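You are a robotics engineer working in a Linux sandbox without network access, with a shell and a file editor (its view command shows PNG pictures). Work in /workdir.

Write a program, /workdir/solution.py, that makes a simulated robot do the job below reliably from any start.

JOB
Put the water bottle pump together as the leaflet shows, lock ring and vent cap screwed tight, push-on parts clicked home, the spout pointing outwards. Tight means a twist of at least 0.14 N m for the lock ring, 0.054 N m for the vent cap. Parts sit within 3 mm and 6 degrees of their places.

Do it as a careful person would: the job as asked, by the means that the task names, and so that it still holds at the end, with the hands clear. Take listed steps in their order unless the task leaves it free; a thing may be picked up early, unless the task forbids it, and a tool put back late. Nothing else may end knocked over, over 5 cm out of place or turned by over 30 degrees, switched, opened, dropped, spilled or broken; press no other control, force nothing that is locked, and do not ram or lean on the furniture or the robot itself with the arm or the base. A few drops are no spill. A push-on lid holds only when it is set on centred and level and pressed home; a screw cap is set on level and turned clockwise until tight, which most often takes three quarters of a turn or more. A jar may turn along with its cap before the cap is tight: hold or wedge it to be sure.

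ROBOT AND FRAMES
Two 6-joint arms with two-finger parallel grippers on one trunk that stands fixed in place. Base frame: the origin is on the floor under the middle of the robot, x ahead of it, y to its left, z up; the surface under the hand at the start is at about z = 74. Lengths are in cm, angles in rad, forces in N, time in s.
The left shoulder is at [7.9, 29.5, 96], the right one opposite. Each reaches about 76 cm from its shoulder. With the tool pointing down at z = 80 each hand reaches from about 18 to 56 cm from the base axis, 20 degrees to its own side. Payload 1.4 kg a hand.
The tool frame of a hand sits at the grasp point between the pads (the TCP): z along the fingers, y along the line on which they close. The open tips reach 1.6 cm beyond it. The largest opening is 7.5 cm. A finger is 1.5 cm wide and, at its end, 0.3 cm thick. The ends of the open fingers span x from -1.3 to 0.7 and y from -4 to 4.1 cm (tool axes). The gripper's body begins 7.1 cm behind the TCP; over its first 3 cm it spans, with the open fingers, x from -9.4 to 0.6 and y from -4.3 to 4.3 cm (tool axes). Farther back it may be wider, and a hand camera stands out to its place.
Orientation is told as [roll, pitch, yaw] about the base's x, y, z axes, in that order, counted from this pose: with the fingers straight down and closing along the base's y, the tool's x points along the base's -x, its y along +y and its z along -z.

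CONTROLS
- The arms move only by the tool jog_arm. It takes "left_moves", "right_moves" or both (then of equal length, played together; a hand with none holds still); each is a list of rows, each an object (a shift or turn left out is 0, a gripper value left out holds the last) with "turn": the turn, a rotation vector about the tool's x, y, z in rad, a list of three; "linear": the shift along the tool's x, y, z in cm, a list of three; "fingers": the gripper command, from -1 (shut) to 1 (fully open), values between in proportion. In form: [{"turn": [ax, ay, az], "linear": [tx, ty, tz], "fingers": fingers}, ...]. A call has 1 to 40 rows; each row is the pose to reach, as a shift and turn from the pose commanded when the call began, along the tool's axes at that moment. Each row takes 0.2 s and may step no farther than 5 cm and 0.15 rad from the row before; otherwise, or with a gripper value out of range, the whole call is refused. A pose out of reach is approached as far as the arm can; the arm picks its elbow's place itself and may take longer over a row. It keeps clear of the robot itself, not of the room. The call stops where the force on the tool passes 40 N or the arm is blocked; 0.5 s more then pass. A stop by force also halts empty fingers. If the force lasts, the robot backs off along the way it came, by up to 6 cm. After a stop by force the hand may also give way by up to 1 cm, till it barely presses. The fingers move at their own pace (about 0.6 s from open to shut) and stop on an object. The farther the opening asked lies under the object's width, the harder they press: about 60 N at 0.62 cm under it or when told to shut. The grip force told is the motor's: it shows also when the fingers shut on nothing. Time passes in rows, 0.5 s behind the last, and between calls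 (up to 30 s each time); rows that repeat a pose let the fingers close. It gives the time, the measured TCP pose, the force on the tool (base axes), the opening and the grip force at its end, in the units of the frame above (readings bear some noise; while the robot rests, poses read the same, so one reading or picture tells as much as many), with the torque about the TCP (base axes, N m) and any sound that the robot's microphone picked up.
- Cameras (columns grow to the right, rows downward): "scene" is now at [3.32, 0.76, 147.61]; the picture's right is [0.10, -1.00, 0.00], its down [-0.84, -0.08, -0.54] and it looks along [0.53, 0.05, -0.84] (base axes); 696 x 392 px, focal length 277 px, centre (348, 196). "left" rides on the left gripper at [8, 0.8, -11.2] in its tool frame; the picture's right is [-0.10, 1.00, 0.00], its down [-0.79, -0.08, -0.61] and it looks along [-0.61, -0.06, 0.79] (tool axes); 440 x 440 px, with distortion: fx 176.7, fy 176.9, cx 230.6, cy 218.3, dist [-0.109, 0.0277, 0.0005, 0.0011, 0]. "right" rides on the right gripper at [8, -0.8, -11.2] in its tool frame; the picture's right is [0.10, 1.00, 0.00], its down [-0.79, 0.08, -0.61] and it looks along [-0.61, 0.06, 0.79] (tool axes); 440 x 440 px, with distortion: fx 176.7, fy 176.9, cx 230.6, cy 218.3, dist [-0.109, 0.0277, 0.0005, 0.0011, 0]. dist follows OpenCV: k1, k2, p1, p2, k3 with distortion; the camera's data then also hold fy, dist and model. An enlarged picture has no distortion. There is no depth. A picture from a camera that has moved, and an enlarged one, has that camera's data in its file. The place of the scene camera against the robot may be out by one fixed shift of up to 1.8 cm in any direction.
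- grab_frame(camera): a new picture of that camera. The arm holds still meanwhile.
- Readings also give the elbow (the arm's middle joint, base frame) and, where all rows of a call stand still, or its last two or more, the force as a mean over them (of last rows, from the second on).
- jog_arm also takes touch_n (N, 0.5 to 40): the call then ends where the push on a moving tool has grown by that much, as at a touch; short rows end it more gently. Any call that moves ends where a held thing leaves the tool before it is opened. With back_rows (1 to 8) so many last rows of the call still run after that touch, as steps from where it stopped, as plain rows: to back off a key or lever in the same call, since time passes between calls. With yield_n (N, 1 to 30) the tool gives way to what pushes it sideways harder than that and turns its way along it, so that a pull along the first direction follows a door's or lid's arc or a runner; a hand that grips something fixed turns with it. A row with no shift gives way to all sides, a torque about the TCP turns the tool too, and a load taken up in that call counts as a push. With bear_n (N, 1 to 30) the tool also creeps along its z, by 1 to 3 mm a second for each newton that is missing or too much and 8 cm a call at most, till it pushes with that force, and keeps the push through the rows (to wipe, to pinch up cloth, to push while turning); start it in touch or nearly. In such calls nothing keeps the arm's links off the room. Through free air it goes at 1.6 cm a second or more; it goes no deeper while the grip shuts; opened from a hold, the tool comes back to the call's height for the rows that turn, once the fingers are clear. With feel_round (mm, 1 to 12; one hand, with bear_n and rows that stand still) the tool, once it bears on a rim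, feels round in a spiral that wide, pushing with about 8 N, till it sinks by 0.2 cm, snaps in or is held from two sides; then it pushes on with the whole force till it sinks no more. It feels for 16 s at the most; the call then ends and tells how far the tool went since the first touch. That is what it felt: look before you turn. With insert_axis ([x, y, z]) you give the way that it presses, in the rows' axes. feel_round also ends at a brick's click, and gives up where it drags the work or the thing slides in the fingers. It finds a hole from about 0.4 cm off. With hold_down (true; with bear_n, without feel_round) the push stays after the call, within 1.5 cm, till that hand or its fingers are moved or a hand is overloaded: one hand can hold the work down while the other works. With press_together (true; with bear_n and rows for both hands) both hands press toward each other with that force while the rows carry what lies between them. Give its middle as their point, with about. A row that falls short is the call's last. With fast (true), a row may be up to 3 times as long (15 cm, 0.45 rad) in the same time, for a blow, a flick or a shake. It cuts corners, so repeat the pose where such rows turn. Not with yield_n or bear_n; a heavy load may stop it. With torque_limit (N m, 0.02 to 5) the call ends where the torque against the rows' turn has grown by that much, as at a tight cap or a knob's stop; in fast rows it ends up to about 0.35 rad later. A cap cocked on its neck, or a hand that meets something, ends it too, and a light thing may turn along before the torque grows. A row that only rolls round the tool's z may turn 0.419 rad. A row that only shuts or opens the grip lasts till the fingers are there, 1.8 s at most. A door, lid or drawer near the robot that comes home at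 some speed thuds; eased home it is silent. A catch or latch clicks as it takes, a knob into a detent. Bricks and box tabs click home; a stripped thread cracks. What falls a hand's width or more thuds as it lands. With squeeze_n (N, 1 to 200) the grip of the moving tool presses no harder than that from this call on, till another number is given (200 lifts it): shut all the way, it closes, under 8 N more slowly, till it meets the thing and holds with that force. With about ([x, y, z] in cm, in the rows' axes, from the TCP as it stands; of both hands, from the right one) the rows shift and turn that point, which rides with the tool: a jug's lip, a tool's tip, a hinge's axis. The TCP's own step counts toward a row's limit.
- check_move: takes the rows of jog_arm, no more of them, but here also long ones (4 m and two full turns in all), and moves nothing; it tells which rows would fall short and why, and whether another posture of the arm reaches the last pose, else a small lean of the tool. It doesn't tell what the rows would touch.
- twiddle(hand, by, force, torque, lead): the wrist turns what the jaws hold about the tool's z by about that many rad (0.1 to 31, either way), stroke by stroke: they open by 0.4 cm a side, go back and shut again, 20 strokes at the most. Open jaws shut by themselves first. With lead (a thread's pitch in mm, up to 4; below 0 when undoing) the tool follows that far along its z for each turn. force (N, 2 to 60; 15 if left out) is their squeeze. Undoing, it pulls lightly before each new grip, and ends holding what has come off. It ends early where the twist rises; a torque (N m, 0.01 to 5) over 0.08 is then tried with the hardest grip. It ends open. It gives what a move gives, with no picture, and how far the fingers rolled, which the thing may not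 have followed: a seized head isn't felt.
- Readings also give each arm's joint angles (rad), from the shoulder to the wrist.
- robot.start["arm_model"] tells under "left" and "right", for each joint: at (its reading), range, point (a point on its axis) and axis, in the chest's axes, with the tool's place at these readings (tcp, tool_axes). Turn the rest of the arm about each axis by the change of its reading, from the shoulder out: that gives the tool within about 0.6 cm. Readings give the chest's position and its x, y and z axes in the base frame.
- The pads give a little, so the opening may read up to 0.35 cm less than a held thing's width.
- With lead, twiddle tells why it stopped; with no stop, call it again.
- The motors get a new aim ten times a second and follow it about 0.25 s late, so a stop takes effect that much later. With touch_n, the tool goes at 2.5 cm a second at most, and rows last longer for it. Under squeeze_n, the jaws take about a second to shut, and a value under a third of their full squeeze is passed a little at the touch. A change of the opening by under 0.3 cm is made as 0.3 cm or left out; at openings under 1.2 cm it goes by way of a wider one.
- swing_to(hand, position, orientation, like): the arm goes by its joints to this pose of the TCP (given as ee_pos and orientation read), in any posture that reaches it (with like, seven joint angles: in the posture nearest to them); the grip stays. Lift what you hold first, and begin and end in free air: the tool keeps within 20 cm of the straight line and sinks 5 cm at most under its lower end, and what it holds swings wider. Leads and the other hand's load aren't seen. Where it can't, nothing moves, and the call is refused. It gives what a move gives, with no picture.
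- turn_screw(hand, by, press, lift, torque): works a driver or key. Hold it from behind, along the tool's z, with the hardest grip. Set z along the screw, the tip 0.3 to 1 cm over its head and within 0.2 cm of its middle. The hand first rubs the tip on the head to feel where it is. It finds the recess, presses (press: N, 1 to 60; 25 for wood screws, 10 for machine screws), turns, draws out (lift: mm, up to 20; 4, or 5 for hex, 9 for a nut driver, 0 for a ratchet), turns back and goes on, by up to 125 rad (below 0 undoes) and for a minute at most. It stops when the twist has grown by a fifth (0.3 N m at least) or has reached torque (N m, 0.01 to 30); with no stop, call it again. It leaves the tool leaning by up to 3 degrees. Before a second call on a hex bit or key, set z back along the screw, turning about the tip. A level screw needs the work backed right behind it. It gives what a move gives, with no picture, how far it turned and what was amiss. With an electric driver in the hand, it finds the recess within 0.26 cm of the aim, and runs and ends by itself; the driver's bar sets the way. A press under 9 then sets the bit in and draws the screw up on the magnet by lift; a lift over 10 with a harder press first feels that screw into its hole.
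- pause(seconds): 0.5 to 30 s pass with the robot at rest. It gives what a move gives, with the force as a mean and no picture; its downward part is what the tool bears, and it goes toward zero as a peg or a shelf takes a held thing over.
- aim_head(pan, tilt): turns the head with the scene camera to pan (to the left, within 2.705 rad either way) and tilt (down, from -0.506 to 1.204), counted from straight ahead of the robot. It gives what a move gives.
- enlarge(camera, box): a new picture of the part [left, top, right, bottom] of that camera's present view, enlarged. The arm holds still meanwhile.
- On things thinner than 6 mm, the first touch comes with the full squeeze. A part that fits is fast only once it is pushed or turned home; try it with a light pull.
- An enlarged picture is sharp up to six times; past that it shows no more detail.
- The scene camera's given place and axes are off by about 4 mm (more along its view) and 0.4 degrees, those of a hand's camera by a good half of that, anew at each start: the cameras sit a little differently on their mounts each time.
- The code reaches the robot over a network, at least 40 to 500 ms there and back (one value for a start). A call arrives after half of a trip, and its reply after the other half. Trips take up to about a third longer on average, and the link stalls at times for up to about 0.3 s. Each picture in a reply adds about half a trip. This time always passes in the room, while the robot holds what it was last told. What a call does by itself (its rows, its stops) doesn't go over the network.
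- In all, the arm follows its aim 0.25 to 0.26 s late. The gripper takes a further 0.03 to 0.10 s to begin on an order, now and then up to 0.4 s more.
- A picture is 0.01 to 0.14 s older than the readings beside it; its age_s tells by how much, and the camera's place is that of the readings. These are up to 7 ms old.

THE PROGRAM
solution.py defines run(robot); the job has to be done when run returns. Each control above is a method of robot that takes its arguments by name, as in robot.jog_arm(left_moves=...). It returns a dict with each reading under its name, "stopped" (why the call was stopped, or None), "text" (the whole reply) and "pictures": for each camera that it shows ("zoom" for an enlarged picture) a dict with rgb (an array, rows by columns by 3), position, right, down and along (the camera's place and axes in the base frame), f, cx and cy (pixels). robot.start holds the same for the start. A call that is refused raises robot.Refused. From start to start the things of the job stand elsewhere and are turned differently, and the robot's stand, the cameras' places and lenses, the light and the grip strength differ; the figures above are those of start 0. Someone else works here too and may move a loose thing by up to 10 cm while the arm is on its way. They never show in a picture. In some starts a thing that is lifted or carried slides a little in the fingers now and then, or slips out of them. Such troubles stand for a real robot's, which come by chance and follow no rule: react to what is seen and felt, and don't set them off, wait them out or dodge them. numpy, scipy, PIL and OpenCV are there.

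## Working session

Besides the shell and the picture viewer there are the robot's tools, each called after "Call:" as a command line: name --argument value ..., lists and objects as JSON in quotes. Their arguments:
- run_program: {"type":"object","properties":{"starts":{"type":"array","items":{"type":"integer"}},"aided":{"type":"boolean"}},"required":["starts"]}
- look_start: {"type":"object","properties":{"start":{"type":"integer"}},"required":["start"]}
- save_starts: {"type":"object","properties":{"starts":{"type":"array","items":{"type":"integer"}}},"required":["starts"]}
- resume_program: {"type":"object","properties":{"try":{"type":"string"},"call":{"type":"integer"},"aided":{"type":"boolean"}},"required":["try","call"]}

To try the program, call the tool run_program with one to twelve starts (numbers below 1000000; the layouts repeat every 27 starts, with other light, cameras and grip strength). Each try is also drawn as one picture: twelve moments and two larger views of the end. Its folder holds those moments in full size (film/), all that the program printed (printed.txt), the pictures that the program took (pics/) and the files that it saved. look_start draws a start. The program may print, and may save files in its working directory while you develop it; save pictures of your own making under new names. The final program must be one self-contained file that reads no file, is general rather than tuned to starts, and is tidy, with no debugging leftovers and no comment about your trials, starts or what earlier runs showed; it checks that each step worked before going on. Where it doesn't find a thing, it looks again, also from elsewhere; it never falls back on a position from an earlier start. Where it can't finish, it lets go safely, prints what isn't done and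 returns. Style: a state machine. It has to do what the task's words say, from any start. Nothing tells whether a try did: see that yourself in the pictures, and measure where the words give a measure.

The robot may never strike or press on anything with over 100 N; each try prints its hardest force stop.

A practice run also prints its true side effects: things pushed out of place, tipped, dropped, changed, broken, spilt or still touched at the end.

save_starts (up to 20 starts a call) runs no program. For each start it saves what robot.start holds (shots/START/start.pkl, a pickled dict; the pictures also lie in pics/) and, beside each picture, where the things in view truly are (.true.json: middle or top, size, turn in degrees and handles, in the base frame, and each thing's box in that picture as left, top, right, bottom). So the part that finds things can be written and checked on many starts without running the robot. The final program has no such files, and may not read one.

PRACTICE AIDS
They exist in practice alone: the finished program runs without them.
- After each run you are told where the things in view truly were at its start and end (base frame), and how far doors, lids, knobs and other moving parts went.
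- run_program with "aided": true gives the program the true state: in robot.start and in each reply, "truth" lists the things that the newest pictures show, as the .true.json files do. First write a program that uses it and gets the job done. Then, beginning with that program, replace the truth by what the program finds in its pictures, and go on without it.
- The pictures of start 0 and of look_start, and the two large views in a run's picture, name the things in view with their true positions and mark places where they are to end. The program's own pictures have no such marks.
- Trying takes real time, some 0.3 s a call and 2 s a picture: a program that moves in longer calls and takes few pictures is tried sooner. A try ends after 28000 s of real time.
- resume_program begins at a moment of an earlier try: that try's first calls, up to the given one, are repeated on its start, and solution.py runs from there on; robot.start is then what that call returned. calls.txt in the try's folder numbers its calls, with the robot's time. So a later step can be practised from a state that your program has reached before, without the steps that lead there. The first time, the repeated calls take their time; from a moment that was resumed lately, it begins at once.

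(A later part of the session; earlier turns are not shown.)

View /workdir/runs/053_start128/film.png

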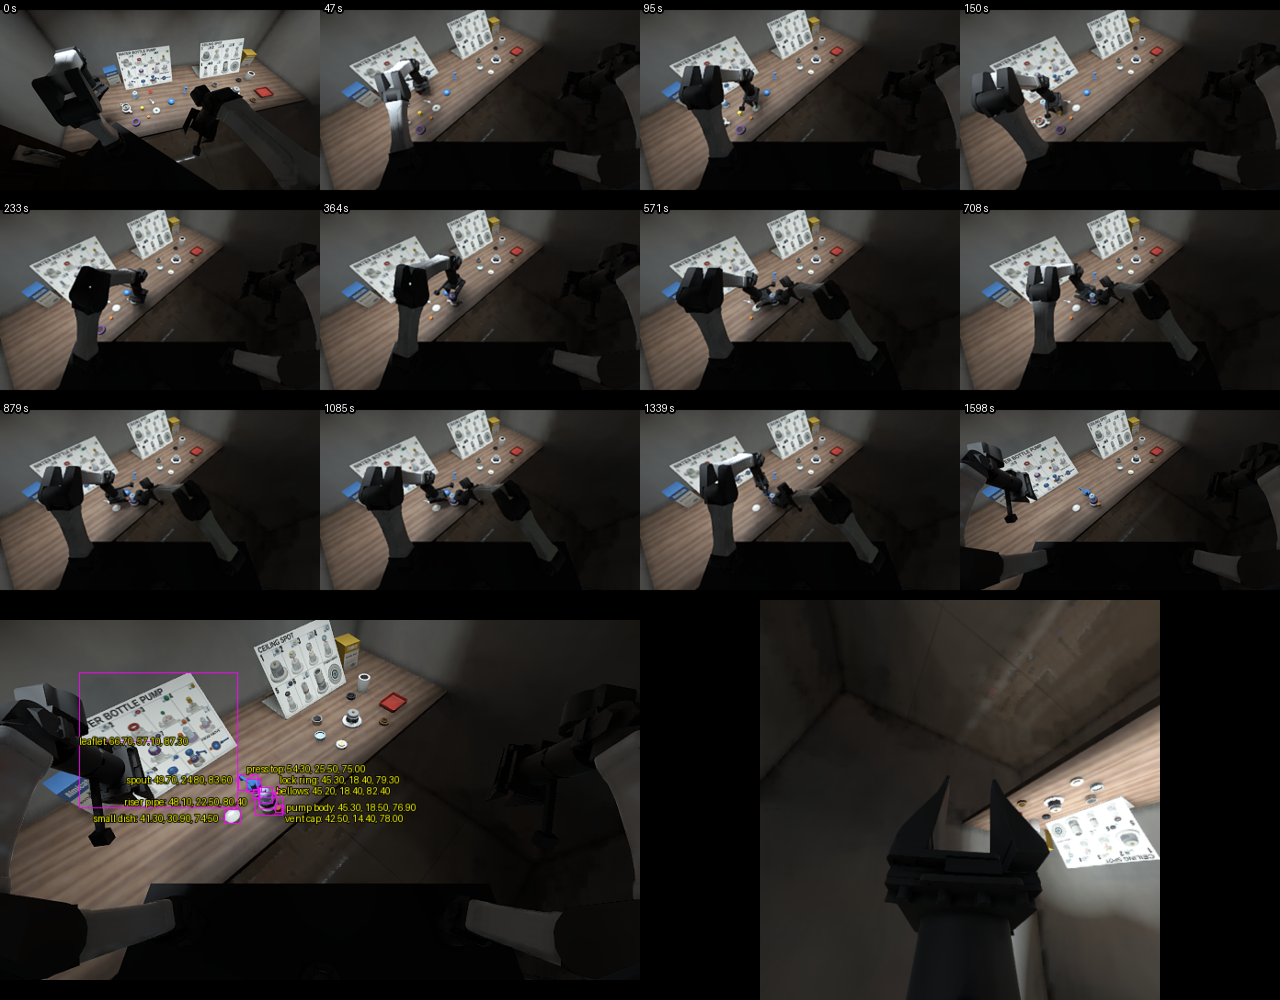

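```bash
cd /workdir && wc -l src/* && cat src/k_bench.py
```

```text
   104 src/a_geometry.py
   161 src/b_shapes.py
   145 src/c_parts.py
   141 src/d_fit.py
    65 src/e_chain.py
   145 src/f_belief.py
   353 src/g_arm.py
   391 src/h_sight.py
   155 src/i_plan.py
   224 src/j_hands.py
   359 src/k_bench.py
   282 src/l_fit.py
   179 src/m_job.py
  2704 total


# ---------------------------------------------------------------- arranging things
# The pump is light. For screwing, and for work on one of its arms, the other hand holds it by an arm.

RING_LEAN = -0.4        # the hand that turns the lock ring leans away from the holding one
DRAG = 9.0              # how far a part is drawn in at a time


class Bench(Hands):
    """Decides where things are put, and gets a part into the hand that fits it."""

    def free_spots(self, part):
        """Places on the table, each with its distance from the nearest other thing, edge or wall."""
        table = self.sight.table
        spots = np.array([(x, y, TABLE) for x in np.arange(22, 62, 2.0) for y in np.arange(-40, 41, 2.0)])
        columns = self.room(self.arms[0], [part]).columns
        clear = (cdist(spots[:, :2], columns[:, :2]) - columns[:, 2]).min(1, initial=20.0)
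        limits = [table.inside(spots) - 1, table.from_walls(spots) - 3, 44 - abs(spots[:, 1])]
        return spots, np.min([clear, *limits], axis=0)

    def staging(self, part, taker):
        """Free places (cost, spot) from which that arm can take the part, the cheaper the more easily."""
        spots, clear = self.free_spots(part)
        clear -= part.kind.radius
        reach = np.linalg.norm((spots - taker.chain.points[0])[:, :2], axis=1)
        pump = 20.0 if part is self.body or not self.body.known else np.linalg.norm(spots - self.body.middle, axis=1)
        cost = np.maximum(abs(reach - 37) - 5, 0) / 4 + np.maximum(5 - clear, 0) + np.maximum(19 - pump, 0) / 3
        usable = np.flatnonzero((clear > 1.5) & (reach > 25) & (reach < 62) & (pump > 9))
        return [(cost[i], spots[i]) for i in usable]

    def midway(self, part):
        """Other free places (cost, spot, no turn), the best being those that both arms get at."""
        spots, clear = self.free_spots(part)
        clear -= part.kind.radius
        reach = np.max([np.linalg.norm((spots - arm.chain.points[0])[:, :2], axis=1) for arm in self.arms], axis=0)
        cost = np.maximum(reach - 48, 0) / 4 + np.maximum(6 - clear, 0)
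        usable = np.flatnonzero((clear > 1.5) & (np.linalg.norm((spots - part.middle)[:, :2], axis=1) > 6))
        return [(cost[i], spots[i], None) for i in usable]

    def placing(self, grasp, part, places, useful=None, T=None):
        """The cost and pose of the best place (cost, spot, turn or None) at which the grasp can set the part down.

        The turn counts from T, by default the way in which the part rested."""
        arm, T = grasp.arm, set_down(part.kind, grasp.rest) if T is None else T
        room, best, tried = self.room(arm, [part, self.dish if part.kind is BALL else part], True), (np.inf, None), 0
        for cost, spot, given in sorted(places, key=lambda place: place[0]):
            if cost >= best[0] or tried > (12 if best[1] is not None else 150):
                break
            if norm(spot - arm.chain.points[0]) > 72:
                continue
            ahead = azimuth(spot - arm.chain.points[0]) - tool_yaw(T @ grasp.tool)
            for turn in [ahead + t for t in (0, 0.6, -0.6, 1.2, -1.2)] if given is None else [given]:
                R = rot(turn * EZ)
                place = pose(spot + R @ (T[:3, 3] - (*apply(T, part.kind.middle)[:2], TABLE)), R @ T[:3, :3])
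                if arm.joints_for(grasp.above(place @ grasp.tool), 0.08) is not None:
                    tried += 1
                    clear = standing(room, grasp, place @ grasp.tool)
                    if clear is not None and cost + 2.5 - clear < best[0] and (useful is None or useful(place)):
                        best = (cost + 2.5 - clear, place)
        return None if best[1] is None else best

    def towards(self, part, places, useful=None):
        """The cost of a grasp for carrying the part to one of these places."""
        rest = set_down(part.kind, part.pose)
        return per_grasp(lambda grasp: self.placing(grasp, part, places, useful, rest))

    def move(self, part, cost):
        """Carries a part to where the cost of its grasps says. Tells if there was a way."""
        grasp, place = self.choose_grasp(part, cost)
        if grasp is not None:
            self.pick(part, grasp)
            self.put_down(grasp.arm, place)
        return grasp is not None

    def put_away(self, arm):
        """Sets down what the hand holds, where it came from if that is still free."""
        part, grasp = arm.load, arm.grasp
        origin = apply(grasp.rest, part.kind.middle)
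        origin[2] = TABLE + (min(grasp.rest[2, 3] - TABLE, DISH_FLOOR) if part.kind is BALL else 0)
        found = self.placing(grasp, part, [(-3, origin, 0.0)] + [(*place, None) for place in self.staging(part, arm)])
        if found is None:
            raise Setback(f"nowhere to put the {part.kind.name}")
        self.put_down(arm, found[1])

    def drag(self, part):
        """Hooks the shut fingertips into or behind a low part that no hand can take, and draws it towards the robot.

        The hand is rolled on its side, since it reaches farther so."""
        skin, ways = apply(part.pose, part.skin()), []
        top = skin[:, 2].max()
        for arm, lean, roll in itertools.product(self.arms, np.arange(0.6, 1.2, 0.04), (1.4, -1.4, 1.6, -1.6)):
            ahead, room = azimuth(part.middle - arm.chain.points[0]), self.room(arm, [part], alone=True)
            past = -0.1 if part.kind in (SEAL, RING) else ((skin - part.middle) @ heading(ahead)).max() + 0.8
            spot = np.r_[part.middle[:2], top - 0.1] + past * heading(ahead)
            grasp = Grasp(arm, part.pose, tip_at(spot, tool_axes(ahead, lean) @ rot(roll * EZ)), 0.0, top, play=0.0)
            clear = standing(room, grasp, part.pose @ grasp.tool)
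            for way in (-DRAG * heading(ahead + turn) for turn in (0, 0.4, -0.4) if clear is not None):
                q = arm.joints_for(pose(way) @ part.pose @ grasp.tool)
                track = np.array([(*(part.middle + share * way), part.kind.across / 2) for share in (0.3, 0.6, 1)])
                if q is not None and self.sight.table.inside(part.middle + way) > 5:
                    free = min(room.clearance(q, 0.0, low=True), room.distance(track), 0.7)
                    ways.append((clear + 2 * free + self.whim * self.chance.random(), grasp, way))
        if not ways or top > TABLE + 3:
            raise Setback(f"no way to bring the {part.kind.name}")
        _, grasp, way = max(ways, key=lambda w: w[0])
        arm = grasp.arm
        self.park(self.partner(arm))
        self.reach(part, grasp)
        part.forget()
        arm.draw(way, 3.0)
        self.lift(arm, grasp.rise)

    # ------------------------------------------------------------ where the pump has to stand

    def room_then(self, arm, kind):
        """The arm's room by the time that this kind of part is fitted."""
        return self.room(arm, [self.parts[k] for k in (BODY, *STEPS[:STEPS.index(kind) + 1])], alone=True)

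    def holding(self, helper, kind, at):
        """The grasp by which the helper holds the pump, standing at that pose, for work on this kind of part."""
        T = tip_at(np.array([4.6 * kind.brace, 0, 0.15]), tool_axes(np.pi * (kind.brace > 0), 0.76))
        return Grasp(helper, at, at @ T, 1.76 if kind.brace > 0 else CAP.width, TABLE + 6.5)

    def work_room(self, worker, kind, at, screwing=False):
        """The worker's room with the pump at that pose; None if it has to be held and can't be."""
        room = self.room_then(worker, kind)
        if kind.brace and (screwing or kind is not RING):
            grasp = self.holding(self.partner(worker), kind, at)
            q = grasp.arm.joints_for(at @ grasp.tool)
            if q is None:
                return None
            room.other = grasp.arm.beads(q, grasp.opening)
        return room

    def approaches(self, room, kind, tool, at, spare=0.0):
        """The cost and the part's seated pose for each way in which the arm, holding it so, can fit it."""
        for turn in np.arange(24) * np.pi / 12 if kind.round else [0]:
            place = kind.seat @ pose(R=rot(turn * EZ))
            if kind.allows(tool_yaw(place @ tool)):
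                down, up = (room.arm.joints_for(lifted(at @ place, height) @ tool, 0.1 + spare)
                            for height in (0, kind.entry + 4.5))
                bend = 0 if down is None or up is None else room.arm.chain.bend(down)
                if bend > 0.6 + 2 * spare:
                    clear = min(2.5, *(room.clearance(q, kind.width + 1.5) for q in (down, up)))
                    if clear > 0.5 + 5 * spare:
                        awkward = 0.5 * abs(down[5]) + 3 * abs(down[4] - np.pi / 2) + 6 * max(0.9 - bend, 0)
                        yield 2.5 - clear + awkward, place

    def turning(self, worker, kind, at):
        """The worker's grasp in the middle of a stroke on the ring or cap, its lean and the strokes' yaws."""
        room, lean = self.work_room(worker, kind, at, screwing=True), RING_LEAN if kind is RING else kind.lean
        centre, yaw = apply(at @ kind.seat, (kind.hold - TIP) * EZ), azimuth(-at[:3, 0])
        yaws = [] if room is None else sweep(room, centre, lean, yaw, 0.55, min(kind.width + 1.8, OPENING))
        T = tip_at(centre + kind.thread * EZ, tool_axes(np.mean(yaws) if len(yaws) else yaw, lean))
        return Grasp(worker, at, T, kind.width, TABLE + PUMP_TOP), lean, yaws

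    def can_work(self, worker, kind, at, spare=0.0):
        """Whether that arm can do this step with the pump standing at that pose."""
        if kind.brace:
            grasp, around = self.holding(self.partner(worker), kind, at), self.room_then(self.partner(worker), kind)
            around.columns[:, 2] += 8 * spare
            if standing(around, grasp, at @ grasp.tool, spare) is None:
                return False
        if kind.thread:
            grasp, _, yaws = self.turning(worker, kind, at)
            if len(yaws) < 6 + 25 * spare or worker.joints_for(grasp.above(at @ grasp.tool), 0.05 + spare) is None:
                return False
        return any(self.approaches(self.work_room(worker, kind, at), kind, from_above(kind), at, spare))

    def stations(self, kinds, spare):
        """Places (cost, spot, turn) for the pump at which one arm can do all these steps."""
        spots, clear = self.free_spots(self.body)
        options, found, now = [], [], azimuth(self.body.pose[:3, 0])
        brace = sum(kind.brace for kind in kinds)
        for worker in self.arms:
            own, other = ((spots - arm.chain.points[0])[:, :2] for arm in (worker, self.partner(worker)))
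            near, far = np.linalg.norm(own, axis=1), np.linalg.norm(other, axis=1)
            cost = np.maximum(11 - clear, 0) / 2 + np.maximum(abs(near - 38) - 4, 0) / 3
            cost += np.maximum(abs(far - 50) - 6, 0) / 3 if brace else np.maximum(far - 44, 0) / 10
            for i in np.flatnonzero((clear > 4.5) & (near > 25) & (near < 50) & (far < 68 if brace else True)):
                yaw = azimuth(other[i]) + np.pi * (brace > 0)
                options += [(cost[i] + abs(t), worker, spots[i], yaw + t)
                            for t in (np.arange(-1.2, 1.3, 0.3) if brace else [now - yaw])]
        columns = self.room(self.arms[0], [self.body]).columns
        for cost, worker, spot, yaw in sorted(options, key=lambda option: option[0])[:2500]:
            at = pose(spot, rot(yaw * EZ))
            ends = apply(at, [OUTLET * EX, VENT * EX]) if brace else [spot]
            if (cdist(np.array(ends)[:, :2], columns[:, :2]) - columns[:, 2]).min(initial=9) > (2.5 if brace else 7.5):
                if all(self.can_work(worker, kind, at, spare) for kind in kinds[::-1]):
                    found.append((cost, apply(at, BODY.middle * (1, 1, 0)), yaw - now if brace else None))
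            if len(found) >= 30:
                break
        return found

    def station(self, kind):
        """The arms that can do this step. If there is none, it moves the pump instead, for the steps to come too."""
        ahead = STEPS[STEPS.index(kind):STEPS.index(CAP) + 1] or STEPS[STEPS.index(kind):]
        needed = 2 if kind is BELLOWS else 1        # the pump isn't carried while the bellows is loose
        workers = [arm for arm in self.arms
                   if all(self.can_work(arm, ahead[i], self.body.pose, 0.03 * i) for i in range(needed))]
        if workers:
            return workers
        halfway = []
        for count, spare in [(n, 0.1) for n in range(len(ahead), needed - 1, -1)] + [(needed, 0.04)]:
            places = self.stations(ahead[:count], spare)
            if places and self.move(self.body, self.towards(self.body, places)):
                return []
            halfway += [(cost, spot, wrap(turn) * share) for cost, spot, turn in places[:8] if turn is not None
                        for share in (0.5, 0.5 - np.pi / max(abs(wrap(turn)), 1))]
        for places in (halfway, self.midway(self.body)):
            if self.move(self.body, self.towards(self.body, places)):
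                return []
        raise Setback("no place for the pump")

    # ------------------------------------------------------------ bringing a part

    def meeting(self, giver, part, tool, spare=0.0):
        """The cost, the part's nearly upright pose in the air and the taker's grasp for handing the part over."""
        kind, taker, best = part.kind, self.partner(giver), (np.inf, None, None)
        if tool[0 if kind is SPOUT else 2, 0] > -0.6 - 4 * spare:       # the giver's hand has to be right side up
            return None
        if kind is PIPE and tool[2, 2] < -0.25 + spare:                 # or it hides the pipe from the taker
            return None
        hand = from_above(kind) if kind is SPOUT else from_above(kind, azimuth(tool[:3, 2]))
        if kind is PIPE:        # the taker stands back from fingers that reach far round it
            hand = hand @ pose(-np.clip(1 - inv(tool)[2, 3], 0, 0.35) * EX)
        grasp = Grasp(taker, pose(TABLE * EZ), pose(TABLE * EZ) @ hand, kind.width, TABLE + kind.height)
        rooms = [self.room(arm, [part], alone=True) for arm in (giver, taker)]
        for tilt, z, lead in itertools.product((0.22, 0.35, 0.5), (84, 88, 91, 81), (0, 0.35, -0.35, 0.7, -0.7)):
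            for x, y in itertools.product((36, 42, 31, 47, 26), (6, 13, 0, 19, -6, -12)):
                spot = np.array([x, taker.sign * y, z])
                yaw = azimuth(spot - giver.chain.points[0]) + lead
                T = pose(spot, rot(tilt * heading(yaw + np.pi / 2)) @ rot((yaw - azimuth(tool[:3, 2])) * EZ))
                q, back = (giver.joints_for(T @ tool @ pose(-d * EZ), 0.12 + spare) for d in (0, 5))
                down, up = (taker.joints_for(S, 0.12 + spare) for S in (T @ hand, grasp.above(T @ hand)))
                if all(j is not None for j in (q, back, down, up)) and taker.chain.bend(up) > 0.55:
                    clear = min(rooms[0].clearance(j, 4.0, apply(inv(tool), kind.skin)) for j in (q, back))
                    rooms[1].other = giver.beads(q, 1.0 if kind is SPOUT else 1.9)
                    roomy = clear > 1.8 + 10 * spare
                    if roomy and (standing(rooms[1], grasp, T @ hand, 0.03 + spare) or 0) > 14 * spare:
                        cost = 3 * tilt + abs(z - 84) / 8 + abs(lead) / 2 + abs(down[5]) / 2
                        best = min(best, (cost, T, grasp), key=lambda b: b[0])
            if best[1] is not None:
                return best[0], best[1:]
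        return None

    def hand_over(self, giver):
        """Turns what the hand holds upright, and lets the other hand take it from above."""
        part = giver.load
        self.sight.look(giver, part)
        plan = self.meeting(giver, part, inv(part.local))
        if plan is None:
            raise Setback(f"the {part.kind.name} can't be handed over as it is held")
        T, grasp = plan[1]
        self.travel(giver, giver.joints_for(T @ inv(part.local)))
        if not self.sight.look(giver, part) | self.sight.look(self.sight.head, part):
            raise Setback(f"the {part.kind.name} can't be seen in the hand")
        self.take(part, grasp)
        self.release(giver, 1.6)
        giver.slide_to(giver.pose @ pose(-5 * EZ))
        self.check_load(grasp.arm)
        self.park(giver)

    def tipping(self, grasp, part):
        """The cost and pose for setting a part down, with the hand leant the other way, so that it tips upwards."""
        T = grasp.rest @ grasp.tool
        for lean in (-0.78, -0.65, -0.5) if grasp.slant > 0.7 and abs(T[2, 1]) < 0.1 else ():
            hand = pose(R=tool_axes(tool_yaw(T), lean))
            tipped = hand @ inv(grasp.tool)
            if tipped[2, 2] > grasp.rest[2, 2] + 0.6:
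                lowest = min(apply(tipped, part.kind.skin)[:, 2].min(), -tip_at(0 * EZ, hand[:3, :3])[2, 3] - 0.1)
                places = [(*place, None) for place in self.staging(part, grasp.arm)]
                found = self.placing(grasp, part, places, T=lifted(tipped, TABLE - lowest))
                if found is not None:
                    return found
        return None

    def bring(self, part, workers):
        """Gets the part into the hand of one of these arms, which it returns, or else goes a step towards that."""
        kind, at = part.kind, self.body.pose
        rooms = {arm: self.work_room(arm, kind, at) for arm in (self.arms if kind is BALL else workers)}

        @per_grasp
        def fitting(grasp):
            if grasp.arm in rooms and grasp.slant < (1.0 if kind is BALL else 0.25):
                return min(self.approaches(rooms[grasp.arm], kind, grasp.tool, at), key=lambda a: a[0], default=None)
            return None

        @per_grasp
        def passing(grasp):
            return self.meeting(grasp.arm, part, grasp.tool, spare=0.05) if grasp.arm in takers else None

        if part.upright:
            cost, takers = fitting, workers
        elif kind in (PIPE, SPOUT):
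            cost, takers = passing, [self.partner(arm) for arm in workers]
        else:
            cost, takers = per_grasp(lambda grasp: self.tipping(grasp, part)), self.arms
        grasp, plan = self.choose_grasp(part, cost)
        if grasp is None:
            direct = self.towards(part, *self.targets(part, takers, cost))
            by_stages = self.towards(part, *self.targets(part, self.arms, direct))
            if not any(self.move(part, way) for way in (direct, by_stages, self.towards(part, self.midway(part)))):
                self.drag(part)
            return None
        if grasp.bend < (0.55 if self.whim else 0.33) and part.moves < 3:       # a stretched arm is hard to set finely
            bend = max(grasp.bend + 0.15, 0.5)
            closer = self.towards(part, *self.targets(part, takers, with_bend(bend + 0.1, cost)))
            if self.move(part, with_bend(bend, closer)):
                return None
        self.pick(part, grasp)
        if cost is fitting:
            return grasp.arm
        if cost is passing:
            self.hand_over(grasp.arm)
            return self.partner(grasp.arm)
        self.put_down(grasp.arm, plan)
        return None

    def targets(self, part, takers, cost):
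        """Places for a part, and a test of whether one of these arms finds a useful grasp there."""
        kind, rest, places, tested = part.kind, part.pose, [], {}
        rooms = [self.room(arm, [part], alone=True) for arm in takers]
        standing_up = abs(rest[2, 2]) > 0.9
        plain = kind.round and standing_up

        def useful(T):
            key = (*T[:2, 3].round(), *(() if plain else T[:2, :3].round(1).flat))
            if key not in tested:
                tested[key] = any((standing(room, grasp, T @ grasp.tool, 0.05) or 0) > 1.2 and cost(grasp) is not None
                                  for room in rooms for grasp in grasps(room.arm, part, T))
            return tested[key]

        backwards = (kind is SPOUT and standing_up) or kind not in (PIPE, SPOUT)
        axis = azimuth(rest[:3, 0 if kind is SPOUT else 2]) + np.pi * backwards
        for arm in takers:
            for effort, spot in self.staging(part, arm):
                ahead = azimuth(spot - arm.chain.points[0])
                places += [(effort, spot, None)] if plain else [
                    (effort + abs(t) / 2, spot, ahead + t - axis) for t in (0, 0.7, -0.7, 1.3, -1.3)]
        return places, useful


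def with_bend(least, cost):
    """A cost that rules out the grasps for which the elbow is bent less than this."""
    return lambda grasp: cost(grasp) if grasp.bend > least else None


def per_grasp(cost):
    """Remembers a cost that depends only on the arm and on how it holds the part."""
    known = {}

    def remembered(grasp):
        key = (grasp.arm, *grasp.tool[:3].round(1).flat)
        if key not in known:
            known[key] = cost(grasp)
        return known[key]
    return remembered
```

```bash
cd /workdir && cat src/m_job.py && cat off.py && cat plansim.py
```

```text
# ---------------------------------------------------------------- the job

PATIENCE = 45       # states gone through for one part before giving up


class Job(Fitter):
    """The state machine: each state does one thing and returns the next state.

    wake -> survey -> fetch -> fit -> check [-> tighten] -> advance -> survey ... -> finish
    A check that fails leads to mend, a setback anywhere to recover, and too many of them to give_up."""

    def __init__(self, robot):
        super().__init__(robot)
        self.todo, self.uncalibrated = list(STEPS), list(self.arms)
        self.worker, self.visits = None, 0

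    @property
    def part(self):
        return self.parts[self.todo[0]]

    def work(self, state):
        while state is not None:
            self.visits += 1
            try:
                state = state() if self.visits <= PATIENCE else self.give_up()
            except Exception as trouble:        # whatever it is, the hands have to be got clear
                print(f"{state.__name__}: {trouble}")
                self.whim = min(self.whim + 0.7, 3.0)
                state = self.recover

    def wake(self):
        """Clears the view, finds the parts and learns the arms' errors."""
        for arm in self.arms:
            arm.follow([arm.home], OPENING)
        self.sight.find()
        self.uncalibrated = [arm for arm in self.uncalibrated if not self.calibrate(arm)]
        return self.survey

    def survey(self):
        """Checks where things are, and searches for the pump and the next part if they have gone."""
        for arm in self.arms:
            self.park(arm)
        self.sight.find()
        for part in (self.body, self.dish if self.part.parent is self.dish else self.part):
            if not part.known and not self.seek(part):
                raise Setback(f"the {part.kind.name} is nowhere to be seen")
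        if self.uncalibrated and self.whim > 0:
            self.calibrate(self.uncalibrated.pop())
            return self.survey
        return self.fetch

    def fetch(self):
        """Gets the pump to a place where the step can be done, and the part into the hand that does it."""
        workers = self.station(self.part.kind)
        if workers and self.part.parent is self.body:
            self.worker = workers[0]
            return self.check
        self.worker = workers and self.bring(self.part, workers)
        return self.fit if self.worker else self.survey

    def fit(self):
        self.set_on(self.worker)
        return self.check

    def check(self):
        """Looks whether the part sits in its place."""
        part, kind = self.part, self.part.kind
        seen = self.inspect(self.worker, part)
        beside, above, tilt = self.off_seat(part)
        if kind in PUSH_ON and self.link.clicked:
            if kind is SPOUT and seen and tilt > 0.07:
                self.point_outwards(self.worker, part)
                return self.check
            return self.advance
        if kind.thread and self.turned > 1:
            return self.tighten
        if not seen and kind is SEAL and not self.mendings:
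            return self.mend
        if not seen:
            part.forget()
            raise Lost(part)
        if beside > 0.28 or tilt > 0.09 or not -0.4 < above < kind.thread + 0.28:
            return self.mend
        if kind.thread:
            return self.tighten
        return self.mend if kind in PUSH_ON and self.mendings < 2 else self.advance

    def tighten(self):
        """Screws the part until it resists; without that sign, it has to look seated after plenty of turns."""
        part = self.part
        resisted = self.screw(self.worker, part)
        self.withdraw(self.worker)
        self.body.loosen(variance(0.4, 0.4, 0, 0, 0, 0.06))
        part.loosen(variance(0, 0, 0.3, 0, 0, 0))
        seen = self.look_at_both(self.worker, part)
        above = self.off_seat(part)[1] if seen else 0.0
        if above < 0.65 * part.kind.thread + 0.05 and (resisted or (seen and self.turned > 2 * THREAD_TURN)):
            return self.advance
        self.mendings += 1
        return self.tighten if self.mendings < 6 else self.give_up

    def mend(self):
        """Presses a part that stands proud, and takes one that is out of place up again."""
        part, kind = self.part, self.part.kind
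        beside, above, tilt = self.off_seat(part)
        self.mendings += 1
        if self.mendings % 4 == 0:
            part.forget()
            raise Lost(part)
        if kind is SEAL and above > 0.9:
            self.centre(self.worker, part)
            return self.check
        if kind is SEAL or (kind in (*PUSH_ON, BELLOWS) and beside < 0.3 and tilt < 0.09 and self.mendings % 4 < 3):
            self.press(self.worker, part)
            return self.check
        self.withdraw(self.worker)
        self.let_go()
        self.worker = self.bring(part, [self.worker])
        return self.fit if self.worker else self.survey

    def advance(self):
        """Counts the part as fitted, and clears the hands."""
        part = self.part
        if part.kind not in (BELLOWS, SPOUT):
            part.attach(part.kind.seat, self.body, variance([0.03] * 3, [0.01] * 3))
        self.body.fitted.append(part)
        self.todo.pop(0)
        self.link.clicked, self.link.berth = False, 0.0
        self.turned, self.visits, self.mendings, self.whim = 0.0, 0, 0, 0.0
        self.withdraw(self.worker)
        self.park(self.worker)
        self.let_go()
        return self.survey if self.todo else self.finish

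    def recover(self):
        """Gets both hands clear and empty."""
        if self.sight.table is None:
            return self.wake
        for arm in self.arms:
            part = arm.load
            if part is not None and part.upright and self.body.known and part is not self.body:
                beside, above, _ = self.off_seat(part)
                if beside < 0.5 and above < part.kind.entry - 0.3:
                    self.leave(arm)
        for arm in sorted(self.arms, key=lambda arm: (arm is self.holder, -arm.pose[2, 3])):
            with contextlib.suppress(Setback):      # the other arm may have to make way first
                if arm is self.holder:
                    self.let_go()
                self.withdraw(arm)
                self.park(arm)
        for arm in self.arms:
            self.withdraw(arm)
        for arm in sorted(self.arms, key=lambda arm: arm.load is not None):
            if arm.load is not None:
                self.sight.find()
                self.put_away(arm)
            self.park(arm)
        if self.todo and self.whim > 1 and self.part.parent is None:        # it may have been mistaken
            self.part.forget()
        return self.survey if self.todo else self.finish

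    def finish(self):
        for arm in self.arms:
            self.park(arm)
        print("The pump is put together.")

    def give_up(self):
        try:
            self.recover()
        except Exception as trouble:
            print(f"give_up: {trouble}")
        print("Not done: " + (", ".join(kind.name for kind in self.todo) or "clearing the hands"))


def run(robot):
    job = Job(robot)
    job.work(job.wake)
import glob,os
_src=''.join(open(f).read() for f in sorted(glob.glob('/workdir/src/*.py')))+open('/workdir/exp/dev.py').read()
exec(compile(_src,'all','exec'),globals())
os.makedirs('/workdir/tmp/o',exist_ok=True); os.chdir('/workdir/tmp/o'); D=Dev()
def parked(H):
    for a in H.arms: a.q=a.home.copy(); a.aim=a.q.copy(); a.width=7.5
import json
def zoom_of(run,n,_c={}):
    if run not in _c:
        calls=[int(l.split()[0]) for l in open('/workdir/runs/%s/calls.txt'%run) if 'enlarge' in l]
        _c[run]=dict(zip(calls,sorted(glob.glob('/workdir/runs/%s/pics/*_zoom.png'%run),key=lambda f:int(f.split('/')[-1].split('_')[0]))))
    p=_c[run][n][:-4]; j=json.load(open(p+'.json')); j['rgb']=cv2.imread(p+'.png')[:,:,::-1]; return View(j)
import glob,sys,json,pickle,time,traceback
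exec(compile(''.join(open(f).read() for f in sorted(glob.glob('/workdir/src/*.py'))),'all','exec'),globals())
np.set_printoptions(precision=2,suppress=True,linewidth=200)
cv2.setNumThreads(1)
class Fake:
    class Refused(Exception): pass
    def __init__(s,n): s.start=pickle.load(open('/workdir/shots/%d/start.pkl'%n,'rb'))
    def aim_head(s,**k): return {}
    def grab_frame(s,camera): return s.start
    def enlarge(s,camera,box): return {'pictures':{'zoom':s.start['pictures']['scene']}}
LOG=[]
def follow(s,path,width=None,strains=None,**o):
    s.q=np.array(path[-1]); s.aim=s.q+s.way*.02
    if width is not None: s.width=width; s.gripping=False
Arm.follow=follow
Arm.hover=lambda s,*a,**k: False
def descend(s,T,point,**k):
    q=s.joints_for(T,0.0)
    if q is None: raise Setback('descend out of reach')
    follow(s,[q])
Arm.descend=descend
Arm.sink=lambda s,T,p,d: follow(s,[s.joints_for(lifted(s.pose,-d),-1)])
def bear(s,p,f): s.link.clicked|=f>15
Arm.bear=bear
def relax(s,width=None):
    s.strain=np.zeros(6)
    if width: s.width=width; s.gripping=False
Arm.relax=relax
Arm.rub=lambda *a: None
def open_(s,w): s.width=min(w,OPENING); s.gripping=False
Arm.open=open_
def shut(s,f): s.width=s.load and s.width or s.expect; s.gripping=True
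Arm.shut=shut
_reach=Hands.reach
def reach(s,part,g): g.arm.expect=g.width; _reach(s,part,g)
Hands.reach=reach
Sight.look=lambda *a,**k: True
Sight.find=lambda s: None
def hook(s,arm,place): s.land(arm,lambda: lifted(s.body.pose@place,3))
Fitter.hook=hook
_stroke=Fitter.stroke
def stroke(s,arm,part,lean,a,b,grip):
    t=s.turned; _stroke(s,arm,part,lean,a,b,grip); s.turned=t+6 if grip else 0
    return float(s.turned>THREAD_TURN)
Fitter.stroke=stroke
def note(name,fmt):
    fn=getattr(Job,name)
    def g(s,*a,**k): LOG.append(fmt(s,*a,**k)); return fn(s,*a,**k)
    setattr(Job,name,g)
short=lambda k:k.name.split()[-1] if k is not SEAL else 'seal'
note('take',lambda s,p,g:'%s:%s%s'%(short(p.kind),g.arm.side[0].upper(),'(%.1f)'%g.slant if g.slant else ''))
note('put_down',lambda s,a,T:'->(%d,%d,%d)'%(*T[:2,3],np.degrees(azimuth(T[:3,0]))))
_drag=Job.drag
def drag(s,p):
    T=p.pose; f=p.forget; p.forget=lambda: None; _drag(s,p); del p.forget
    a=min(s.arms,key=lambda a:norm(a.pose[:3,3]-p.middle)); LOG.append('drag%s'%a.side[0]); p.rest(pose(-8*unit((p.middle-a.chain.points[0])*(1,1,0)))@T)
Job.drag=drag
note('advance',lambda s:'|')
_screw=Job.screw
def screw(s,arm,part): LOG.append('span%.1f'%np.ptp(s.turning(arm,part.kind,s.body.pose)[2])); return _screw(s,arm,part)
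Job.screw=screw
def build(n,seed=0):
    rng=np.random.default_rng(n+1000*seed); J=Job(Fake(n)); T={}
    for c in ('scene','left','right'):
        for t in json.load(open('/workdir/shots/%d/pics/000_%s.true.json'%(n,c)))['things']: T[t['name']]=t
    view=J.sight.survey()
    for k,p in J.parts.items():
        if k is BALL: continue
        t=T.get('small dish',T.get('valve ball')) if k is DISH else T[k.name]; c=np.array(t['centre']); yaw=np.radians(t['yaw'])
        if k is PIPE:
            f=J.sight.identify(view,p,c,J.sight.screens(J.sight.head))
            R=set_down(k,f.T)[:3,:3] if f.score>.5 and abs(f.T[2,2])<.5 and not seed else rot(rng.uniform(0,6.3)*EZ)@k.lying[0][:3,:3]; z=k.lying[0][2,3]
        elif k is SPOUT: L=k.lying[rng.integers(2)]; R=rot(yaw*EZ)@L[:3,:3]; z=L[2,3]
        else: R=rot(yaw*EZ); z=0
        p.rest(pose((*(c-R@k.middle)[:2],TABLE+z),R))
    J.sight.table.account_for(view,[p for p in J.parts.values() if p.parent is None])
    for a in J.arms: follow(a,[a.home],OPENING)
    J.uncalibrated=[]
    return J
def shove(J,p,rng):
    spots,clear=J.free_spots(p); d=np.linalg.norm(spots-p.middle,axis=1); ok=np.flatnonzero((clear>p.kind.radius+1)&(d>6)&(d<10))
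    if len(ok): p.rest(pose((spots[rng.choice(ok)]-p.middle)*(1,1,0))@p.pose)
if __name__=='__main__':
    seed=int(sys.argv[1])
    for n in map(int,sys.argv[2:]):
        LOG.clear(); J=build(n,seed); t=time.process_time(); rng=np.random.default_rng(seed*100+n)
        if seed:
            for k in (BODY,*STEPS):
                if k is not BALL and rng.random()<.3: shove(J,J.parts[k],rng)
        print_=print
        def print(*a): LOG.append('\n   !! '+' '.join(map(str,a))+'\n  ') if 'put together' not in a[0] else None
        PATIENCE=20
        try: J.work(J.survey)
        except Exception: LOG.append(traceback.format_exc())
        del print
        print('%d body(%d,%d) %.0fs %s:'%(n,*build(n).body.pose[:2,3],time.process_time()-t,'DONE' if not J.todo else 'FAIL'),*LOG,flush=True)
```

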